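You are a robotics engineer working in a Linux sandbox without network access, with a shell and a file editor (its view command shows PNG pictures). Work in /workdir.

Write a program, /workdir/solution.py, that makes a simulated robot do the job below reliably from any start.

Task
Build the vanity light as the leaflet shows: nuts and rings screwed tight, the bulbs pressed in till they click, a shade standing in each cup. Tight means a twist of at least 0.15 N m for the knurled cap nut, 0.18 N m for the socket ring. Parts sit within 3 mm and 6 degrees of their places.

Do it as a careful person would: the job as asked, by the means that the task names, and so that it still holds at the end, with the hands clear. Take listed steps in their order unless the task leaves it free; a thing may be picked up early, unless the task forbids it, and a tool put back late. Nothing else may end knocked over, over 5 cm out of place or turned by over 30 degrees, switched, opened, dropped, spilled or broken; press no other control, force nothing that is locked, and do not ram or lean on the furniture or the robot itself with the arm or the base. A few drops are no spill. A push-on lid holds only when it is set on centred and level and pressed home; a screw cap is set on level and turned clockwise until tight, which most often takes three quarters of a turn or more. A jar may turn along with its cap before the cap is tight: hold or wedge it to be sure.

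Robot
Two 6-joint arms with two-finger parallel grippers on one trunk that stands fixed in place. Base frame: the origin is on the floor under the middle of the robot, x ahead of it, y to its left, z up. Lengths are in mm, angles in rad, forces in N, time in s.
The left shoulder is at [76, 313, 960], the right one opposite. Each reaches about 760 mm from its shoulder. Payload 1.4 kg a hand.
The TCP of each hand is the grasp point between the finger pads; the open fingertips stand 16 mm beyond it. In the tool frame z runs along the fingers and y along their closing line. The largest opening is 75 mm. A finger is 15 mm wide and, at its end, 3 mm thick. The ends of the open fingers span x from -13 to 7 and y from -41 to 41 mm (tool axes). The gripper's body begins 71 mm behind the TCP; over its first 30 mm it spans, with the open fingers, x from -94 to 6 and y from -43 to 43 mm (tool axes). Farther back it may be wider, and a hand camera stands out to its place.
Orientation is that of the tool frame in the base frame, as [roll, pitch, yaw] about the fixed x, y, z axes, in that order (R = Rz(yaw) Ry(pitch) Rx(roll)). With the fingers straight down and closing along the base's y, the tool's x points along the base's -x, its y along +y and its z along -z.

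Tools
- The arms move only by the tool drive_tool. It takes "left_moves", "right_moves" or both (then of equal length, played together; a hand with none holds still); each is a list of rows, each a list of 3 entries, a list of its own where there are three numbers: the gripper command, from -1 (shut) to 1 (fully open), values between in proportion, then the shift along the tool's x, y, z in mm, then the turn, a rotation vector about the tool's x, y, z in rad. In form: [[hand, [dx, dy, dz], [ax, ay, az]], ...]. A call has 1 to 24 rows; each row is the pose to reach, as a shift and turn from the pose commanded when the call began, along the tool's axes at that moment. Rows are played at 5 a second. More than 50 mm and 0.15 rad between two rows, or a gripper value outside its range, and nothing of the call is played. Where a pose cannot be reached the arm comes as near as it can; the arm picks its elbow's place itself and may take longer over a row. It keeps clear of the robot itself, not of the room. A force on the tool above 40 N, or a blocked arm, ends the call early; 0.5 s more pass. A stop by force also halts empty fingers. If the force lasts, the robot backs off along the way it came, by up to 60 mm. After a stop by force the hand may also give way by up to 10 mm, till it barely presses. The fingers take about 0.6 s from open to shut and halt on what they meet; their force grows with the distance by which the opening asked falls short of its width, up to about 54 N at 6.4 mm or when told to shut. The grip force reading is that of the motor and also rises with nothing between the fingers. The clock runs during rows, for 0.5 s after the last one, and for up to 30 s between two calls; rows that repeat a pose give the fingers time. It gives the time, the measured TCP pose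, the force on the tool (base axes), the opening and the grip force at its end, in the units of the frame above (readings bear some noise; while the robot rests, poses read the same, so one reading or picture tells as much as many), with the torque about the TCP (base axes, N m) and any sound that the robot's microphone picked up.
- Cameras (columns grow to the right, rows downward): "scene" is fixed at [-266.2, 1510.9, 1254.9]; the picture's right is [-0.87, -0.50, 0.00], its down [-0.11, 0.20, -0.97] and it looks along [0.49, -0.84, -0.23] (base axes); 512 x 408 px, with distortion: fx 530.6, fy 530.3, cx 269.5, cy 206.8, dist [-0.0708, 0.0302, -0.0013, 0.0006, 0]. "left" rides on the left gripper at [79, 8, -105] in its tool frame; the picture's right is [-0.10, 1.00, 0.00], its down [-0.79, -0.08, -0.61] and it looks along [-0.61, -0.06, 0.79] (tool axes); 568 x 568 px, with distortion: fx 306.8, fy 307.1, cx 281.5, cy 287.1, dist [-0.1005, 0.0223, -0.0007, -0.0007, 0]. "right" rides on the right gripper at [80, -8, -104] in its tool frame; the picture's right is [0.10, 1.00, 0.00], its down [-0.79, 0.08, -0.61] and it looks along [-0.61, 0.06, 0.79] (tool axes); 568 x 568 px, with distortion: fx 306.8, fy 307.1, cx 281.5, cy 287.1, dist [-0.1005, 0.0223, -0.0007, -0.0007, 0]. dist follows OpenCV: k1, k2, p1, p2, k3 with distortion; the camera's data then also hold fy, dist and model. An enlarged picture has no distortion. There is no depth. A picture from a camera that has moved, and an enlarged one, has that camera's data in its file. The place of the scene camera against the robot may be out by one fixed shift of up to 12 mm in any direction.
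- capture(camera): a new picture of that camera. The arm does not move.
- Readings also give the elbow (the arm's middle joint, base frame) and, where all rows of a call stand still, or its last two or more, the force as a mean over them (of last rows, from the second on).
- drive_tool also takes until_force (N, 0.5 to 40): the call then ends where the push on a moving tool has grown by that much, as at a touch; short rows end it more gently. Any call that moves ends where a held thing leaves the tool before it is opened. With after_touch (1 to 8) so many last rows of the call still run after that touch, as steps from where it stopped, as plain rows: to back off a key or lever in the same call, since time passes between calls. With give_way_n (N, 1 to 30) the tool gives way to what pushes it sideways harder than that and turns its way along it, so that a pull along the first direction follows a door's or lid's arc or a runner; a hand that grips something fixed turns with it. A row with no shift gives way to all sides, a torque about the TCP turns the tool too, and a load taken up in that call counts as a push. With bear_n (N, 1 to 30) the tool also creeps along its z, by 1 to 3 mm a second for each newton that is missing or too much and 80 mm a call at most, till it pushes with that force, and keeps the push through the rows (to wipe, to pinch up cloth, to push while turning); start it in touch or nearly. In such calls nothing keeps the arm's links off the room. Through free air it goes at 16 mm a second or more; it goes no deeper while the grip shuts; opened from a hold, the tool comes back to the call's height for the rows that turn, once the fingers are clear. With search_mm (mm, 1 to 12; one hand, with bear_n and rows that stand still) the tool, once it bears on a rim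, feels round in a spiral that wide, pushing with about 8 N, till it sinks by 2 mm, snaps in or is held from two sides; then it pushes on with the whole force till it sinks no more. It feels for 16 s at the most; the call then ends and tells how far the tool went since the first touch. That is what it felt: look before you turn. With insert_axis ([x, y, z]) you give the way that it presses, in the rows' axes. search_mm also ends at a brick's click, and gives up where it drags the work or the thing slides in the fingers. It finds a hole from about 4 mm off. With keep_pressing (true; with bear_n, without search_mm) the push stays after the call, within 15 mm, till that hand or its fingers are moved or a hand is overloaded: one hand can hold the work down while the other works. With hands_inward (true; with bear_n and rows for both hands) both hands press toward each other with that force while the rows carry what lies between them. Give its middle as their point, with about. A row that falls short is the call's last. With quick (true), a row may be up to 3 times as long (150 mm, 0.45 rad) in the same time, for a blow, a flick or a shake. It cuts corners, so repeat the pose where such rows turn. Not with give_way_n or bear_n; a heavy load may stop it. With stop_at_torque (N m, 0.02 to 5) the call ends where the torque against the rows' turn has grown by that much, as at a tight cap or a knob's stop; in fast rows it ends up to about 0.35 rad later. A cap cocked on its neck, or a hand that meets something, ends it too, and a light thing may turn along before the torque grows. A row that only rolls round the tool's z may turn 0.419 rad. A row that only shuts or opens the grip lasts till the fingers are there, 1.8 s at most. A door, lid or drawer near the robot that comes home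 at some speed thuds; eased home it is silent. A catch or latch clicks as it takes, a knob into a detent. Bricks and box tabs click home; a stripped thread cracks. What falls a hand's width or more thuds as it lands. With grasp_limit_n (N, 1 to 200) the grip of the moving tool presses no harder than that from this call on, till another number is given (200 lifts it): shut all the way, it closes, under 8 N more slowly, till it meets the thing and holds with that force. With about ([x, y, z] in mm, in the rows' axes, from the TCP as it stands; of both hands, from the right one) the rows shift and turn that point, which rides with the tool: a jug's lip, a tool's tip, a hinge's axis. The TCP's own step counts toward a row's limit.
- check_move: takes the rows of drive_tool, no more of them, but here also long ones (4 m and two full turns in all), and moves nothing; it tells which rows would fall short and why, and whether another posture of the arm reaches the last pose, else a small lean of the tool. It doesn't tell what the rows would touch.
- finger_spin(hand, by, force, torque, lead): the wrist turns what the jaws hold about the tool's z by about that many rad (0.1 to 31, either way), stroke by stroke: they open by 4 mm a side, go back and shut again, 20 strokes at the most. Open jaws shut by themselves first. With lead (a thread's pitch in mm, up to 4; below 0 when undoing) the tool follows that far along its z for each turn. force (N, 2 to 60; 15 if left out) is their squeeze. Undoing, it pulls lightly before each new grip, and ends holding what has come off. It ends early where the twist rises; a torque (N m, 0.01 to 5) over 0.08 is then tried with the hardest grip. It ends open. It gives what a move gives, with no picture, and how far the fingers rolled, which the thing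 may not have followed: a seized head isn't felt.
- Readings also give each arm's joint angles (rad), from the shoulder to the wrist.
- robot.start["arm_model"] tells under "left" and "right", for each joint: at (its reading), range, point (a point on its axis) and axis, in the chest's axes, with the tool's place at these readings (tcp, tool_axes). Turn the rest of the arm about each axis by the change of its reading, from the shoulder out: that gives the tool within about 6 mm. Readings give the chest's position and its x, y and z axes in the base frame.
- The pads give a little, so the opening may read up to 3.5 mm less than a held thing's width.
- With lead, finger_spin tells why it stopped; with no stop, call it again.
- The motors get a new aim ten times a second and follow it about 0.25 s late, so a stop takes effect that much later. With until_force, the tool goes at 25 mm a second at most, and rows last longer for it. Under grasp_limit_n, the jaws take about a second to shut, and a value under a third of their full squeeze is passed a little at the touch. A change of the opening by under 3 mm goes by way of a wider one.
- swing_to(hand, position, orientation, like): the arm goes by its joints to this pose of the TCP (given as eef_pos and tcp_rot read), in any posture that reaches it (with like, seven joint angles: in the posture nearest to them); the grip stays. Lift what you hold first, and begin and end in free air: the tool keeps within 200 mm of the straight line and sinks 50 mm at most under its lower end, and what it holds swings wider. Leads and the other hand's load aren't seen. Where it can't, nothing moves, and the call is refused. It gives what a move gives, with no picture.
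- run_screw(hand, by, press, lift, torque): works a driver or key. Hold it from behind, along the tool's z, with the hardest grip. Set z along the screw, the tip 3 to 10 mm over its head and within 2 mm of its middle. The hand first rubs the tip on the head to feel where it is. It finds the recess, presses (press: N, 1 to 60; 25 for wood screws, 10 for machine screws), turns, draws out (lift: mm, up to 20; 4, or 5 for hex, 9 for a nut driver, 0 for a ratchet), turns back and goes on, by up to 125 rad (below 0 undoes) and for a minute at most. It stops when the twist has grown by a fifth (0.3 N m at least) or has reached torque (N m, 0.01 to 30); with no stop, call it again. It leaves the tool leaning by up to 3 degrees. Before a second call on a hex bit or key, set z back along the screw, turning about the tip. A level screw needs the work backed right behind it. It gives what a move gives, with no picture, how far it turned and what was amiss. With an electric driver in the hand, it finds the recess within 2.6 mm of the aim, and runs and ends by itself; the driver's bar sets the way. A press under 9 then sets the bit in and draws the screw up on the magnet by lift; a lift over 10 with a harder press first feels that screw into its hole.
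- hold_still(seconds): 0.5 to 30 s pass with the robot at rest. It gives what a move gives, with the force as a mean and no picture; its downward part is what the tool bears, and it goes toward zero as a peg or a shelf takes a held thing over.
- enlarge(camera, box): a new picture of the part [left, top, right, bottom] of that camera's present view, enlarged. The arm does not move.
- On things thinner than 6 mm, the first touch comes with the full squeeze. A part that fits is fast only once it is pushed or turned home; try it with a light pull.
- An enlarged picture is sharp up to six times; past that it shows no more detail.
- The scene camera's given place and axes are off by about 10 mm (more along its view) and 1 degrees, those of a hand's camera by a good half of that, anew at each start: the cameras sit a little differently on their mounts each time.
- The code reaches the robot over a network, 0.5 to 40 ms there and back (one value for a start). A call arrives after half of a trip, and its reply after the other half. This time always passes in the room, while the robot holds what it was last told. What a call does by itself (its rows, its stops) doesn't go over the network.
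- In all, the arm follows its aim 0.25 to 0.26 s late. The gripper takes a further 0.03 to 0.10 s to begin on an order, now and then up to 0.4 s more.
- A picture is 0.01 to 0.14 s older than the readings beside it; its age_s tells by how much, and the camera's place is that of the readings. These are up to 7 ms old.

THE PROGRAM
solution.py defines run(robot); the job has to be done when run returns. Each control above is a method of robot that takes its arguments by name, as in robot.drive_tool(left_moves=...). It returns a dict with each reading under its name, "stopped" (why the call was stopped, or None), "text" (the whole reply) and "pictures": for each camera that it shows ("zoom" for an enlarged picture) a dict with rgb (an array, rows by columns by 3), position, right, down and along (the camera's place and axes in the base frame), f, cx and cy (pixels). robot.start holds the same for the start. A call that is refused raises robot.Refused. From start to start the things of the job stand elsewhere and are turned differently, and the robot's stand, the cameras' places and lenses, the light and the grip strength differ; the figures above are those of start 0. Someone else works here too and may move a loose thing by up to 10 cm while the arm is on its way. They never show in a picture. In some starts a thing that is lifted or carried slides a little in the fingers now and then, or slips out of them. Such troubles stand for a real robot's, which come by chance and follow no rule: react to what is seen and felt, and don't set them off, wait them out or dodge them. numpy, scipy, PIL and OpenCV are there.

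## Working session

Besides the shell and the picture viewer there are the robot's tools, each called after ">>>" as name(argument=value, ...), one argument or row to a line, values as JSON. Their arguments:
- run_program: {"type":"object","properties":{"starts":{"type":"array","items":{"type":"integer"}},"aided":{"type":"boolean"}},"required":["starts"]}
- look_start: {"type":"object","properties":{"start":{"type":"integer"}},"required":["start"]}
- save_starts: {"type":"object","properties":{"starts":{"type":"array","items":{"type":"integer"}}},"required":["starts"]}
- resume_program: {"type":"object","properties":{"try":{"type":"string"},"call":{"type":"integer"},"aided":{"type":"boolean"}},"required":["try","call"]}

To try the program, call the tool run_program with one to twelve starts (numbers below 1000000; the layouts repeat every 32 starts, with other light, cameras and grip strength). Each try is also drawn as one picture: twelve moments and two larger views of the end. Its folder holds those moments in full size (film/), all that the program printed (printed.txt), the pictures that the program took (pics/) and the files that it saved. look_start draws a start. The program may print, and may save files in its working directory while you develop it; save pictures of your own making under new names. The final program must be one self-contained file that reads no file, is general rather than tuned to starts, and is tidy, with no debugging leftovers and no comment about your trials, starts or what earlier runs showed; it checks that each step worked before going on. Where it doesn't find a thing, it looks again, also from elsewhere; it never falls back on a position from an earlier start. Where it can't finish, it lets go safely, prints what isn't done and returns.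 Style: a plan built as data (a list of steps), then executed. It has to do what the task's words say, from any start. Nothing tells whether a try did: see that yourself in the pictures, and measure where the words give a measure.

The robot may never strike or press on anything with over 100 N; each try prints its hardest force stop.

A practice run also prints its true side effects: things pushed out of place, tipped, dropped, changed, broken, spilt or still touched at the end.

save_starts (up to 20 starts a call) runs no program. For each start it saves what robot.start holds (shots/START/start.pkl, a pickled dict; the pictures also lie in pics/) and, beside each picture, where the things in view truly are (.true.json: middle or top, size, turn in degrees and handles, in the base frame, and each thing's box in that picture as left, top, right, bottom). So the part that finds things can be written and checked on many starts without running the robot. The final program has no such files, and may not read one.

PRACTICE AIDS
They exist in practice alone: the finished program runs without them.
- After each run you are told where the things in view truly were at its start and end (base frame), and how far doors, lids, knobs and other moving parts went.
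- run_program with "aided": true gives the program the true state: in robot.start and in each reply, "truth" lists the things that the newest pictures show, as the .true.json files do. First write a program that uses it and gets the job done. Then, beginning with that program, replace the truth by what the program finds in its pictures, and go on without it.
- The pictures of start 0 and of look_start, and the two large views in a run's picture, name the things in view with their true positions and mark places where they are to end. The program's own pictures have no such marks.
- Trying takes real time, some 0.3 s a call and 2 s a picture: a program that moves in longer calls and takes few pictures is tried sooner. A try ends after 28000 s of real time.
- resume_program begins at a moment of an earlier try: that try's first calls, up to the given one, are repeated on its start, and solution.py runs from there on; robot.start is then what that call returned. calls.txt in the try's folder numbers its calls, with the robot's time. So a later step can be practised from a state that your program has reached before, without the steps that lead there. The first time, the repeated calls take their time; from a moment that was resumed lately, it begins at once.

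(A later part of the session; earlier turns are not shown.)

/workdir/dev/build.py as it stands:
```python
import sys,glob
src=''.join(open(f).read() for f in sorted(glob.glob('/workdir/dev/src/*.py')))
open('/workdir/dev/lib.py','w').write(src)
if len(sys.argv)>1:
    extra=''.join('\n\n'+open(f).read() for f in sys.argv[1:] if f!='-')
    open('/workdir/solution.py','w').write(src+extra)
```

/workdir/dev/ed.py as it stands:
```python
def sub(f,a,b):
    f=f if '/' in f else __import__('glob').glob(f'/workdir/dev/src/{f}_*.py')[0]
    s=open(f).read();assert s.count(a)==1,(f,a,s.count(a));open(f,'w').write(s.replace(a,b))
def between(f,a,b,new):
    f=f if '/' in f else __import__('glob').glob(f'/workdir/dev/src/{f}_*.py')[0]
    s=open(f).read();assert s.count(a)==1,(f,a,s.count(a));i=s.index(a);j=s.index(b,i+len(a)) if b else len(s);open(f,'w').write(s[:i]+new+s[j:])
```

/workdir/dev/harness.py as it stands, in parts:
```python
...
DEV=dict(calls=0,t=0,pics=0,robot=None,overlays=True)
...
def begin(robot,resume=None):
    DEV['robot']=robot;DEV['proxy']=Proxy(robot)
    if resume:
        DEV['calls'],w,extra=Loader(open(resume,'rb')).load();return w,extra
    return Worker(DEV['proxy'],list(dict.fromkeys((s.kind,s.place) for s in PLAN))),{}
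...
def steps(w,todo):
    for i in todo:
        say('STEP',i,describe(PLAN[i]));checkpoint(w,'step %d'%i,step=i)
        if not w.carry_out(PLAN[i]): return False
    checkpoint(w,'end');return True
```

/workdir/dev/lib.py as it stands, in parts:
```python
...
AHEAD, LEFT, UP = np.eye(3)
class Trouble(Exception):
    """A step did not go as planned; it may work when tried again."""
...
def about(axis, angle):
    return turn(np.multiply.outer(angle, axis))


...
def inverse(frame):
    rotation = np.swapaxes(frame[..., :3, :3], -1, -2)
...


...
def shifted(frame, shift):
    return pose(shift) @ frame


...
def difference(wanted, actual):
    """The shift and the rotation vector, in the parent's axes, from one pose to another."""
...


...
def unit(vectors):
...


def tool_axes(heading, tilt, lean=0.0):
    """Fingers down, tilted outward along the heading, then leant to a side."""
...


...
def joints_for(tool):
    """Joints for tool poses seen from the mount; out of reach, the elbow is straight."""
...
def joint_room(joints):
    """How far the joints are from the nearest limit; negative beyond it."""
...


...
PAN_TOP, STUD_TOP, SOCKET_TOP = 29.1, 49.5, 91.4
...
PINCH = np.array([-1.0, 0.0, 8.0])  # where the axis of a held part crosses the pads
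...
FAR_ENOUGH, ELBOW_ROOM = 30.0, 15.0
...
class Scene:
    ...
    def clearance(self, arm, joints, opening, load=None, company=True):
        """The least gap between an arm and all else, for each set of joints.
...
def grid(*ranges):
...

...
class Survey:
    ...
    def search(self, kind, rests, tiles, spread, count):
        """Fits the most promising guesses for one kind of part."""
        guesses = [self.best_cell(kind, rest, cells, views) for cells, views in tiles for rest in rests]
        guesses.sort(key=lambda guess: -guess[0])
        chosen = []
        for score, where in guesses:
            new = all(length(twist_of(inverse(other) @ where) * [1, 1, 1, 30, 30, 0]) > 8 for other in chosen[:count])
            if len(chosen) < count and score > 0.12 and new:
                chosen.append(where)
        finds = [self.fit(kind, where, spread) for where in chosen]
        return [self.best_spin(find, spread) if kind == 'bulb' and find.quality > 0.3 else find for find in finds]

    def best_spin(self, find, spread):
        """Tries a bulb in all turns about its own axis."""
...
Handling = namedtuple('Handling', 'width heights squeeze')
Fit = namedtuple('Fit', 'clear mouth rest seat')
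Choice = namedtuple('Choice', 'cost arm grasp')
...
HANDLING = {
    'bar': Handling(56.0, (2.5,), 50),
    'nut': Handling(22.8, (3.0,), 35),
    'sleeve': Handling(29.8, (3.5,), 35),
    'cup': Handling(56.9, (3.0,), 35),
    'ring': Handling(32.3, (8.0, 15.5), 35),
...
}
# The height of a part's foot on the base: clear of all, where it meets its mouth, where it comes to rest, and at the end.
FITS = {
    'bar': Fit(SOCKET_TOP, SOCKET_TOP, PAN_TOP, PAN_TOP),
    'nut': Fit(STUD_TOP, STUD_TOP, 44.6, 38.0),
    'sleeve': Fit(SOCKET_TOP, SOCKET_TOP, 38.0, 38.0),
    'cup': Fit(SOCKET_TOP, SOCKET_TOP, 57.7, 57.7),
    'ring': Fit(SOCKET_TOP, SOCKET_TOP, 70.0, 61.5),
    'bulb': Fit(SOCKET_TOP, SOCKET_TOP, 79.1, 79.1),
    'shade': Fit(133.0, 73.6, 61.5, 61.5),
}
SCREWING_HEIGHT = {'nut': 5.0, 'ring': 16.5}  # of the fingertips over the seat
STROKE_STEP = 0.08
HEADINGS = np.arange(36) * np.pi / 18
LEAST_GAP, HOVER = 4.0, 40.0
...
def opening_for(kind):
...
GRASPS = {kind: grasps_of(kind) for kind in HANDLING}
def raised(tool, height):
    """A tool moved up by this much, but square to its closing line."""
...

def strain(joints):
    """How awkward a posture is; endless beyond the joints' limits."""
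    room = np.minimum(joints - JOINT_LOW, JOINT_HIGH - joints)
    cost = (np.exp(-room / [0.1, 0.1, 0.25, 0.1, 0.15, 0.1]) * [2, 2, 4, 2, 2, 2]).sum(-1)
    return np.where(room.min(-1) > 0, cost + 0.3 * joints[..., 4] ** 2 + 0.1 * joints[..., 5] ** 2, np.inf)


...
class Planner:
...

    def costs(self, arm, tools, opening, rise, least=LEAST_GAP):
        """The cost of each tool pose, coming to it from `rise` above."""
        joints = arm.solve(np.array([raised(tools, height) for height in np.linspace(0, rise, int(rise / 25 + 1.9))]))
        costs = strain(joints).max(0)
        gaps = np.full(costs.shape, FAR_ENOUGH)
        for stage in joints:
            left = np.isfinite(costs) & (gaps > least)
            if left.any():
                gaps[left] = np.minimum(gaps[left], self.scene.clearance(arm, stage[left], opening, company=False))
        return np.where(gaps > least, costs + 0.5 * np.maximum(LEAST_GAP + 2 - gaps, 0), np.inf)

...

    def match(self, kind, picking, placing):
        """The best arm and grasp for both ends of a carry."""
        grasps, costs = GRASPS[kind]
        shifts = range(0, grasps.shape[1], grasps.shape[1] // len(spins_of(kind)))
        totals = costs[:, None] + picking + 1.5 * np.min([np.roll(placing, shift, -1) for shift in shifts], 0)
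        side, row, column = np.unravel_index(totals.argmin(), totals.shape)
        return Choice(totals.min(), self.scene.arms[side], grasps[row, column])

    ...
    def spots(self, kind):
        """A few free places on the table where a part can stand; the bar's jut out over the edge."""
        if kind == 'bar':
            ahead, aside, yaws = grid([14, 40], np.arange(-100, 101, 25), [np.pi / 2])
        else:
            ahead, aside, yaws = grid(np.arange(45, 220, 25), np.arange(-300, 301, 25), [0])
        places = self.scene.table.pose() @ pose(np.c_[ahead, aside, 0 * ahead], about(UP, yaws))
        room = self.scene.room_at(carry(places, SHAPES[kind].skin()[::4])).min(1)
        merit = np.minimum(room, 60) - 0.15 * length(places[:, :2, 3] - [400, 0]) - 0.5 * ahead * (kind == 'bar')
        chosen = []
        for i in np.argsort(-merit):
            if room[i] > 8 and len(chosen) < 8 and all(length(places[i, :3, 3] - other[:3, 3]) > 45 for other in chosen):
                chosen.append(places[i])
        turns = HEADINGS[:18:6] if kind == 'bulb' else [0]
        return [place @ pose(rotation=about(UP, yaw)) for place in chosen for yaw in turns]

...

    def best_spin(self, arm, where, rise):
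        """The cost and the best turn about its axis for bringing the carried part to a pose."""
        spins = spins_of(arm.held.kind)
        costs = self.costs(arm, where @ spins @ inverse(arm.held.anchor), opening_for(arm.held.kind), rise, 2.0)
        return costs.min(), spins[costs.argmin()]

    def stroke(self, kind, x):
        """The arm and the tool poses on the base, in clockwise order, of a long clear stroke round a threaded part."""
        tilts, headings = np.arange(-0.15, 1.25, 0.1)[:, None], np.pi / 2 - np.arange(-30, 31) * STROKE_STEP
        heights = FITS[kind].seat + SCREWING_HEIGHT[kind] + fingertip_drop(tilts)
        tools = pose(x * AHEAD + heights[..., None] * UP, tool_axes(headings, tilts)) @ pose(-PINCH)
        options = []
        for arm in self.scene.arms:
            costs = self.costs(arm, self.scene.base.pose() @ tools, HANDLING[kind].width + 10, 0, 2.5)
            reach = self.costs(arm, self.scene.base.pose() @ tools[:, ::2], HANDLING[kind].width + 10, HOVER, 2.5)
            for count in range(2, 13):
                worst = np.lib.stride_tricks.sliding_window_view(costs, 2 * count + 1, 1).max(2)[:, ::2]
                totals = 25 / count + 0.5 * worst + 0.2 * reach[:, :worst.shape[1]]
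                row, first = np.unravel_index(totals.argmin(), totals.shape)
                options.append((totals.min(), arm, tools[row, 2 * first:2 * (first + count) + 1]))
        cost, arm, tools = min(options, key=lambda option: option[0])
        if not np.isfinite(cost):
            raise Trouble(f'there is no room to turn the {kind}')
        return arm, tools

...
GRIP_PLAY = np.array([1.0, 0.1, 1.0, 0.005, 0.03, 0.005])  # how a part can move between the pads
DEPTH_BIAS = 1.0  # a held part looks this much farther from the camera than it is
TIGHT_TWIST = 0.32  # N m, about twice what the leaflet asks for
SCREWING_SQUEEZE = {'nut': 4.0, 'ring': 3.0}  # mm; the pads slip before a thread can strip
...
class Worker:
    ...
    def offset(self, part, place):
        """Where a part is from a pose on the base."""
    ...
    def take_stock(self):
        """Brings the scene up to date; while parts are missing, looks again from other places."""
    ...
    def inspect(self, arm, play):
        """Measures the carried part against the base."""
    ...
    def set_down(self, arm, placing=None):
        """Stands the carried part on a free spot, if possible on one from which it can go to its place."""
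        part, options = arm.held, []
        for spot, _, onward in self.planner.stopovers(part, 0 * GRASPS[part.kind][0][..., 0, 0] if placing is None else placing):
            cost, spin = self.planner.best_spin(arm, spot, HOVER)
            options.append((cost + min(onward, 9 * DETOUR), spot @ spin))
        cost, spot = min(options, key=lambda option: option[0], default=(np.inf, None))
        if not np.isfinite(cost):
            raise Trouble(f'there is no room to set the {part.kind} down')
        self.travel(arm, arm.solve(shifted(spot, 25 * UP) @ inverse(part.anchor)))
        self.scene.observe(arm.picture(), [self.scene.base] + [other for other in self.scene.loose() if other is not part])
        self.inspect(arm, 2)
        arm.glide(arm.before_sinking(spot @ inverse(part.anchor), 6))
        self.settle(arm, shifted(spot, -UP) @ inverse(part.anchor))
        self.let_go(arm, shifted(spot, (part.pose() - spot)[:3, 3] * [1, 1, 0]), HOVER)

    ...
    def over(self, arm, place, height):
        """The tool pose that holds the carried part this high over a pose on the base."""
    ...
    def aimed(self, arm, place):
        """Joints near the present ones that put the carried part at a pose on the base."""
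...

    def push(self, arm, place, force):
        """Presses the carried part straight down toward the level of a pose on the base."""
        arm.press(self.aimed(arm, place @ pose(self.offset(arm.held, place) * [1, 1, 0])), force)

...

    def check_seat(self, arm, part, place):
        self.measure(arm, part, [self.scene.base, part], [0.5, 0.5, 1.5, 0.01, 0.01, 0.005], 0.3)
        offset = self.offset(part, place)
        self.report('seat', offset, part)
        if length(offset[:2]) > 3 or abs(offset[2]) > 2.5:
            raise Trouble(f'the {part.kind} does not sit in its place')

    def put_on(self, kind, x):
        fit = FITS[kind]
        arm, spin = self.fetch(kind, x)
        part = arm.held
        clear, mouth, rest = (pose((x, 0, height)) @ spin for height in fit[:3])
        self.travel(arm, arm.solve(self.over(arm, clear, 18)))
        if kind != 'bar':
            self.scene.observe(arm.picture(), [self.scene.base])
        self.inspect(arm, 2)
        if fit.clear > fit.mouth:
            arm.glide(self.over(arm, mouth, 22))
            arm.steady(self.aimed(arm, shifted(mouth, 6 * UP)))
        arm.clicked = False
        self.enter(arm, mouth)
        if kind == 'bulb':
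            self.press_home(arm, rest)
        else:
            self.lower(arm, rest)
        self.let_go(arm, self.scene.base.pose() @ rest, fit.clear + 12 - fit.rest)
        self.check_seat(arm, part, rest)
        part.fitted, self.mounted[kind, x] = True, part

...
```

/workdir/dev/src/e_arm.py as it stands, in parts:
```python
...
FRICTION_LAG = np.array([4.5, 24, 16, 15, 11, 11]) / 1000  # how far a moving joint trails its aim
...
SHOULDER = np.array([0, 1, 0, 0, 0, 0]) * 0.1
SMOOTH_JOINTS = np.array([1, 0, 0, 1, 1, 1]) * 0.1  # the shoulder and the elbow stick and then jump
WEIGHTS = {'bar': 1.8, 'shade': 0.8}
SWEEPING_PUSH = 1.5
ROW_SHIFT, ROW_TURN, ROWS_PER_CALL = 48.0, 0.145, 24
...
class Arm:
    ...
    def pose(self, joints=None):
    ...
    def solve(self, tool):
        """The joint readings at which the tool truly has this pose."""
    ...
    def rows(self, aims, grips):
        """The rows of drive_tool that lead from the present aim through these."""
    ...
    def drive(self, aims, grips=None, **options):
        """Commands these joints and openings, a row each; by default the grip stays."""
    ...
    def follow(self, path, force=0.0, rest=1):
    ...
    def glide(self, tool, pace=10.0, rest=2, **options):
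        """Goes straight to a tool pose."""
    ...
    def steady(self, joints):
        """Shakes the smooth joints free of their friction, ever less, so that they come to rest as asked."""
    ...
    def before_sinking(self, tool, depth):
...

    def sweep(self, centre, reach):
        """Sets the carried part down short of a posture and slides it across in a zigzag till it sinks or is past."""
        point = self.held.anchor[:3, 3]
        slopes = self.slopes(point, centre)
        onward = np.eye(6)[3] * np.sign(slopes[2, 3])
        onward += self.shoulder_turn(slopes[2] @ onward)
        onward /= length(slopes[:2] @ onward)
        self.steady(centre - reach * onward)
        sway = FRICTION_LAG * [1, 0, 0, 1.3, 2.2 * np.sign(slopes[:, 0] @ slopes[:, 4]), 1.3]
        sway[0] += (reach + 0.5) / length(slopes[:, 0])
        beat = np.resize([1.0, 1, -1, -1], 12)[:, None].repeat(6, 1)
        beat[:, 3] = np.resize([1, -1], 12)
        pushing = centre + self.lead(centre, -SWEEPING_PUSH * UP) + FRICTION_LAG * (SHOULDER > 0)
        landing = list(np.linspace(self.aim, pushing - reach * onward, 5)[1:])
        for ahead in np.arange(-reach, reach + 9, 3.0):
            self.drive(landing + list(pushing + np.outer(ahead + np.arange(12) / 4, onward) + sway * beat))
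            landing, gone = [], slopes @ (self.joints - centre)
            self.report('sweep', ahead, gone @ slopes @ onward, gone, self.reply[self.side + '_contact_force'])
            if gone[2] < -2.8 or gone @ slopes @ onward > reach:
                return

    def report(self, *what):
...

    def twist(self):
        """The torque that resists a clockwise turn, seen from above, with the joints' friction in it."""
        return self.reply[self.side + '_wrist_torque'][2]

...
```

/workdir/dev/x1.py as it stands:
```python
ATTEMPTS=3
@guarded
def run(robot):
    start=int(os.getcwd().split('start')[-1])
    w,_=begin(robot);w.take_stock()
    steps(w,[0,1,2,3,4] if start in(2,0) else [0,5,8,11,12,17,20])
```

```bash
cd /workdir/dev; python3 - <<'E'
from ed import *
between('e','    def sweep(','    def twist(','''    def drag(self, start, way, distance):
        """Sets the carried part down at a posture and slides it along a level way, pushing lightly and shaking."""
        slopes = self.slopes(self.held.anchor[:3, 3], start)
        self.steady(start)
        landed = start + self.lead(start, 0) + FRICTION_LAG * (SHOULDER > 0)
        pushing = start + self.lead(start, -DRAGGING_PUSH * UP) + FRICTION_LAG * (SHOULDER > 0)
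        onward = np.linalg.pinv(slopes * [1, 1, 0, 1, 0, 0]) @ way
        sway = FRICTION_LAG * [1.6, 0, 0, 0, 1.6 * np.sign(slopes[:, 0] @ slopes[:, 4]), 1.3]
        sliding = pushing + np.outer(np.linspace(0, distance, 17), onward) + np.outer(np.resize([1, 1, -1, -1], 17), sway)
        self.drive(np.vstack([np.linspace(self.aim, landed, 5)[1:], np.linspace(landed, pushing, 4)[1:], sliding]))

    def wriggle(self, joints, force=0.0):
        """Goes to a posture and pushes down there, while the wrist shakes the carried part free of friction and ledges."""
        share = np.minimum(np.arange(1, 13) / 8, 1)
        lag = np.sign((joints - self.joints).round(3)) * FRICTION_LAG * (SMOOTH_JOINTS == 0)
        lag[1] = FRICTION_LAG[1] if force else lag[1]
        lead = self.lead(joints, -force * UP) + lag
        shake = np.outer([1.6, 1.6, -1.6, -1.6] * 2 + [1.2, -1.2, 0, 0], FRICTION_LAG * (SMOOTH_JOINTS > 0))
        leads = lead + np.outer(np.maximum(1 - 2 * share, 0), self.aim - self.joints - lead)
        self.drive(self.joints + np.outer(share, joints - self.joints) + leads + shake)

''')
sub('e','SWEEPING_PUSH = 1.5','DRAGGING_PUSH = 2.3')
between('i','    def push(self','    def check_seat','''    def upright(self, arm, place):
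        """Joints that hold the carried part upright at the level of a pose on the base, over where it now is."""
        return arm.solve(self.over(arm, place @ pose(self.offset(arm.held, place) * [1, 1, 0]), 0))

    def enter(self, arm, mouth):
        """Slants the carried part so that its low edge drops in, drags it till it catches, and rights it."""
        part, fit = arm.held, FITS[arm.held.kind]
        facing = (inverse(self.scene.base.pose()) @ arm.pose() @ arm.camera.anchor)[:3, 2] * [1, 1, 0]
        facing = unit({'bar': LEFT, 'bulb': np.sign(facing)}.get(part.kind, facing))
        way = facing * np.sign(fit.short)
        for short, aside in ((1, 0), (1.4, 0), (1.2, 1), (1.2, -1)):
            start = mouth[:3, 3] - short * fit.short * facing + aside * np.cross(facing, UP)
            start = pose(start, about(np.cross(facing, UP), fit.slant) @ mouth[:3, :3])
            arm.glide(arm.before_sinking(self.over(arm, start, 0), 8), 8)
            self.inspect(arm, 0.7)
            arm.drag(self.aimed(arm, shifted(start, -UP)), self.scene.base.pose()[:3, :3] @ way, short * abs(fit.short) + 11)
            self.report('dragged', short, difference(part.pose(), self.scene.base.pose() @ mouth), arm.reply[arm.side + '_contact_force'])
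            arm.wriggle(self.upright(arm, shifted(mouth, -5 * UP)), 1.5)
            self.report('righted', difference(part.pose(), self.scene.base.pose() @ mouth))
            self.inspect(arm, 0.7)
            self.report('entered', difference(part.pose(), self.scene.base.pose() @ mouth), arm.camera.pose()[:3, 2])
            if self.offset(part, mouth)[2] < -2.7:
                return
            arm.glide(raised(arm.pose(), 8), 6)
        raise Trouble(f'the {part.kind} did not go on')

    def lower(self, arm, place):
        """Works the carried part down as far as the fingers can follow."""
        heights = np.arange(0, 9, 2.0)
        tools = np.array([self.over(arm, place, height) for height in heights])
        lowest = heights[np.argmax(self.scene.clearance(arm, arm.solve(tools), opening_for(arm.held.kind)) > 2)]
        before = np.inf
        for _ in range(12):
            height = self.offset(arm.held, place)[2]
            self.report('lowered', lowest, self.offset(arm.held, place))
            if height < lowest + 3.5:
                return
            if height > before - 4:
                arm.glide(self.over(arm, place, height + 6), 6)
            arm.wriggle(arm.solve(self.over(arm, place, max(height - 15, lowest - 1))))
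            before = height
        raise Trouble(f'the {arm.held.kind} is stuck on its way down')

    def press_home(self, arm, place):
        """Pushes the carried part in, ever harder, till it clicks."""
        for force in range(4, 33, 3):
            if arm.clicked:
                return
            arm.wriggle(self.upright(arm, place), force)
            self.report('home', force, self.offset(arm.held, place), arm.reply[arm.side + '_contact_force'])
        if not arm.clicked:
            raise Trouble(f'the {arm.held.kind} did not click')

''')
sub('i',"DEPTH_BIAS = 1.0  # a held part looks this much farther from the camera than it is\n","")
sub('i','''        if fit.clear > fit.mouth:
            arm.glide(self.over(arm, mouth, 22))
            arm.steady(self.aimed(arm, shifted(mouth, 6 * UP)))
''','''        if fit.clear > fit.mouth:
            arm.glide(self.over(arm, mouth, 22))
''')
sub('i',"cost, spin = self.planner.best_spin(arm, spot, HOVER)","cost, spin = self.planner.best_spin(arm, spot)")
sub('h',"Fit = namedtuple('Fit', 'clear mouth rest seat')","Fit = namedtuple('Fit', 'clear mouth rest seat slant short')")
between('h',"# The height of a part's foot","SCREWING_HEIGHT",'''# The height of a part's foot on the base: clear of all, where it meets its mouth, where it comes to rest, and at the end.
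# Then its slant at the mouth, and how far short of it it is set down (beyond it, if it goes in and not over).
FITS = {
    'bar': Fit(SOCKET_TOP, SOCKET_TOP, 29.8, 29.8, 0.1, 3.5),
    'nut': Fit(STUD_TOP, STUD_TOP, 45.0, 38.7, 0.18, 3.5),
    'sleeve': Fit(SOCKET_TOP, SOCKET_TOP, 38.7, 38.7, 0.14, 3.5),
    'cup': Fit(SOCKET_TOP, SOCKET_TOP, 58.5, 58.5, 0.14, 3.5),
    'ring': Fit(SOCKET_TOP, SOCKET_TOP, 67.0, 62.3, 0.14, 3.5),
    'bulb': Fit(SOCKET_TOP, SOCKET_TOP, 79.1, 79.1, 0.16, -3.0),
    'shade': Fit(133.0, 74.4, 62.3, 62.3, 0.06, -1.5),
}
''')
between('h','    def costs(self','    def match(','''    def costs(self, arm, stages, opening, least=LEAST_GAP):
        """The cost of each of some tool poses that are given stage by stage."""
        joints = arm.solve(np.array(stages))
        costs = strain(joints).max(0)
        gaps = np.full(costs.shape, FAR_ENOUGH)
        for stage in joints:
            left = np.isfinite(costs) & (gaps > least)
            if left.any():
                gaps[left] = np.minimum(gaps[left], self.scene.clearance(arm, stage[left], opening, company=False))
        return np.where(gaps > least, costs + 0.5 * np.maximum(LEAST_GAP + 2 - gaps, 0), np.inf)

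    def grasp_costs(self, kind, where, stages=from_above):
        """For each arm and grasp, the cost of holding a part at this pose."""
        tools = where @ GRASPS[kind][0]
        level = np.abs(tools[..., 2, 1]) < (1 if kind == 'bar' else 0.1)
        costs = np.full((2,) + level.shape, np.inf)
        for i, arm in enumerate(self.scene.arms):
            costs[i, level] = self.costs(arm, stages(tools[level]), opening_for(kind))
        return costs

    def placement(self, kind, x):
        """The lowest pose at which a part has to be held for its place, and the tool's stages on the way there."""
        fit = FITS[kind]
        lowest = fit.rest + (8 if kind == 'bar' else 0)
        slant = pose(PINCH, about(-LEFT, 0 if kind == 'bar' else fit.slant)) @ pose(-PINCH)

        def stages(tools):
            rises = np.linspace(0, fit.clear + 12 - lowest, 4)
            return [shifted(tools, rise * UP) for rise in rises] + [shifted(tools, (fit.mouth - lowest) * UP) @ slant]
        return self.scene.base.pose() @ pose((x, 0, lowest)), stages

''')
sub('h','def strain(joints):','''def from_above(tools):
    return [raised(tools, height) for height in (0, HOVER / 2, HOVER)]


def strain(joints):''')
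sub('h','def best_spin(self, arm, where, rise):','def best_spin(self, arm, where, stages=from_above):')
sub('h',"self.costs(arm, where @ spins @ inverse(arm.held.anchor), opening_for(arm.held.kind), rise, 2.0)","self.costs(arm, stages(where @ spins @ inverse(arm.held.anchor)), opening_for(arm.held.kind), 2.0)")
sub('h',"self.costs(arm, self.scene.base.pose() @ tools, HANDLING[kind].width + 10, 0, 2.5)","self.costs(arm, [self.scene.base.pose() @ tools], HANDLING[kind].width + 10, 2.5)")
sub('h',"self.costs(arm, self.scene.base.pose() @ tools[:, ::2], HANDLING[kind].width + 10, HOVER, 2.5)","self.costs(arm, from_above(self.scene.base.pose() @ tools[:, ::2]), HANDLING[kind].width + 10, 2.5)")
sub('h',"ahead, aside, yaws = grid([14, 40], np","ahead, aside, yaws = grid([14, 40, 70], np")
sub('h',"        chosen = []\n        for i in np.argsort(-merit):\n            if room[i] > 8","        room[places[:, 0, 3] < 265] = 0\n        chosen = []\n        for i in np.argsort(-merit):\n            if room[i] > 8")
open('x1.py','w').write('''ATTEMPTS=3
def probe(w):
    import re
    rng=np.random.default_rng(0);arm=w.scene.arms[0];out=[]
    for k in range(60):
        T=[]
        while len(T)<6:
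            t=pose((rng.uniform(150,330),rng.uniform(-150,480),rng.uniform(750,950)),tool_axes(rng.uniform(-2.2,2.2),rng.uniform(-.6,1.1)))
            q=joints_for(inverse(arm.given_mount)@t)
            if joint_room(q)>.05: T.append(q)
        for q in T[:6]:
            try: r=DEV['robot'].check_move(left_moves=arm.rows(np.array([q]),[75]))
            except Exception as e: r=dict(text='REF '+str(e))
            out.append((q,r['text']))
    pickle.dump(out,open('probe.pkl','wb'))
@guarded
def run(robot):
    start=int(os.getcwd().split('start')[-1])
    w,_=begin(robot)
    if start==1: probe(w)
    w.take_stock()
    steps(w,[0,1,3,5,8,11,12,17,20])
''')
E
python3 build.py harness.py x1.py && python3 p1.py 0 14 2 && cd .. && python3 -c "import solution"
```

```text
0 590 20 baL+0:13/0 nuL-1:0/42 Sl1.0/48 nuR+1:1/42 Sr1.0/48 slR+0:1/51 slL-2:0/34 slR+2:0/42 cuL+0:1/42 cuL-2:1/34 cuL+2:2/68 riR+0:1/42 Sl1.6/48 riL-2:0/42 Sl1.9/54 buL+0:1/51 buL-2:1/42 shL+0:1/60 shL-2:0/51 shR+2:1/42 8s
14 640 20 ba+0:FAIL nuL-1:1/42 Sl1.0/54 nuR+1:1/42 Sr0.5/42 slL+0:2/42 slL-2:1/42 slR+2:1/42 cuR+0:1/60 cuL-2:1/42 cu+2:FAIL riR+0:1/60 Sl1.4/60 riR-2:2/68 Sl1.9/65 buR+0:2/60 buL-2:1/51 shR+0:1/68 shL-2:1/60 shR+2:1/51 8s
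2 540 -80 baR+0:3/34 nuR-1:0/34 Sr1.3/20 nuR+1:0/25 Sr1.9/14 slR+0:0/42 slL-2:0/34 slR+2:0/25 cuL+0:1/42 cuL-2:0/34 cuR+2:0/34 riR+0:1/34 Sr1.9/48 riL-2:1/42 Sl1.9/54 buL+0:1/51 buL-2:1/51 shR+0:1/34 shR-2:1/51 shR+2:1/34 10s
```

```bash
cd /workdir; ls; ls dev dev/src; wc -l dev/src/*.py dev/harness.py dev/x1.py solution.py; ls runs | tail -8
```

```text
dev
pics
runs
shots
solution.py
start0
view
dev:
build.py
c1.pkl
c1.py
c2.py
c3.py
c3_14.pkl
c3_2.pkl
c3_9.pkl
c4.py
ed.py
f1.py
f2.py
f3.py
g1.pkl
g1.py
g2.py
g3.pkl
g3.py
gfit.py
harness.py
k1.py
k2.py
k3.py
kin.py
kin0.py
lg
lib.py
mont.py
off.py
ov.py
p1.py
p2.py
p3.py
s1.py
s2.py
s3.py
s4.py
src
src_v1
src_v2
t1.py
t2.py
t3.py
t4.py
t5.py
tile.py
u.py
v1.py
v2.py
v3.py
v4.py
v5.py
v6.py
vis0.py
x1.py
x2.py
x3.py
x4.py
x5.py
x6.py
x7.py
x8.py
x9.py
x_survey.py

dev/src:
a_geometry.py
b_shapes.py
c_vision.py
d_belief.py
e_arm.py
f_scene.py
g_survey.py
h_planning.py
i_skills.py
j_plan.py
   173 dev/src/a_geometry.py
   254 dev/src/b_shapes.py
   154 dev/src/c_vision.py
    91 dev/src/d_belief.py
   269 dev/src/e_arm.py
   103 dev/src/f_scene.py
   185 dev/src/g_survey.py
   245 dev/src/h_planning.py
   355 dev/src/i_skills.py
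    65 dev/src/j_plan.py
   100 dev/harness.py
    22 dev/x1.py
  2020 solution.py
  4036 total
022_start0
022_start1
022_start2
022_start5
023_start0
023_start1
023_start2
023_start5
```

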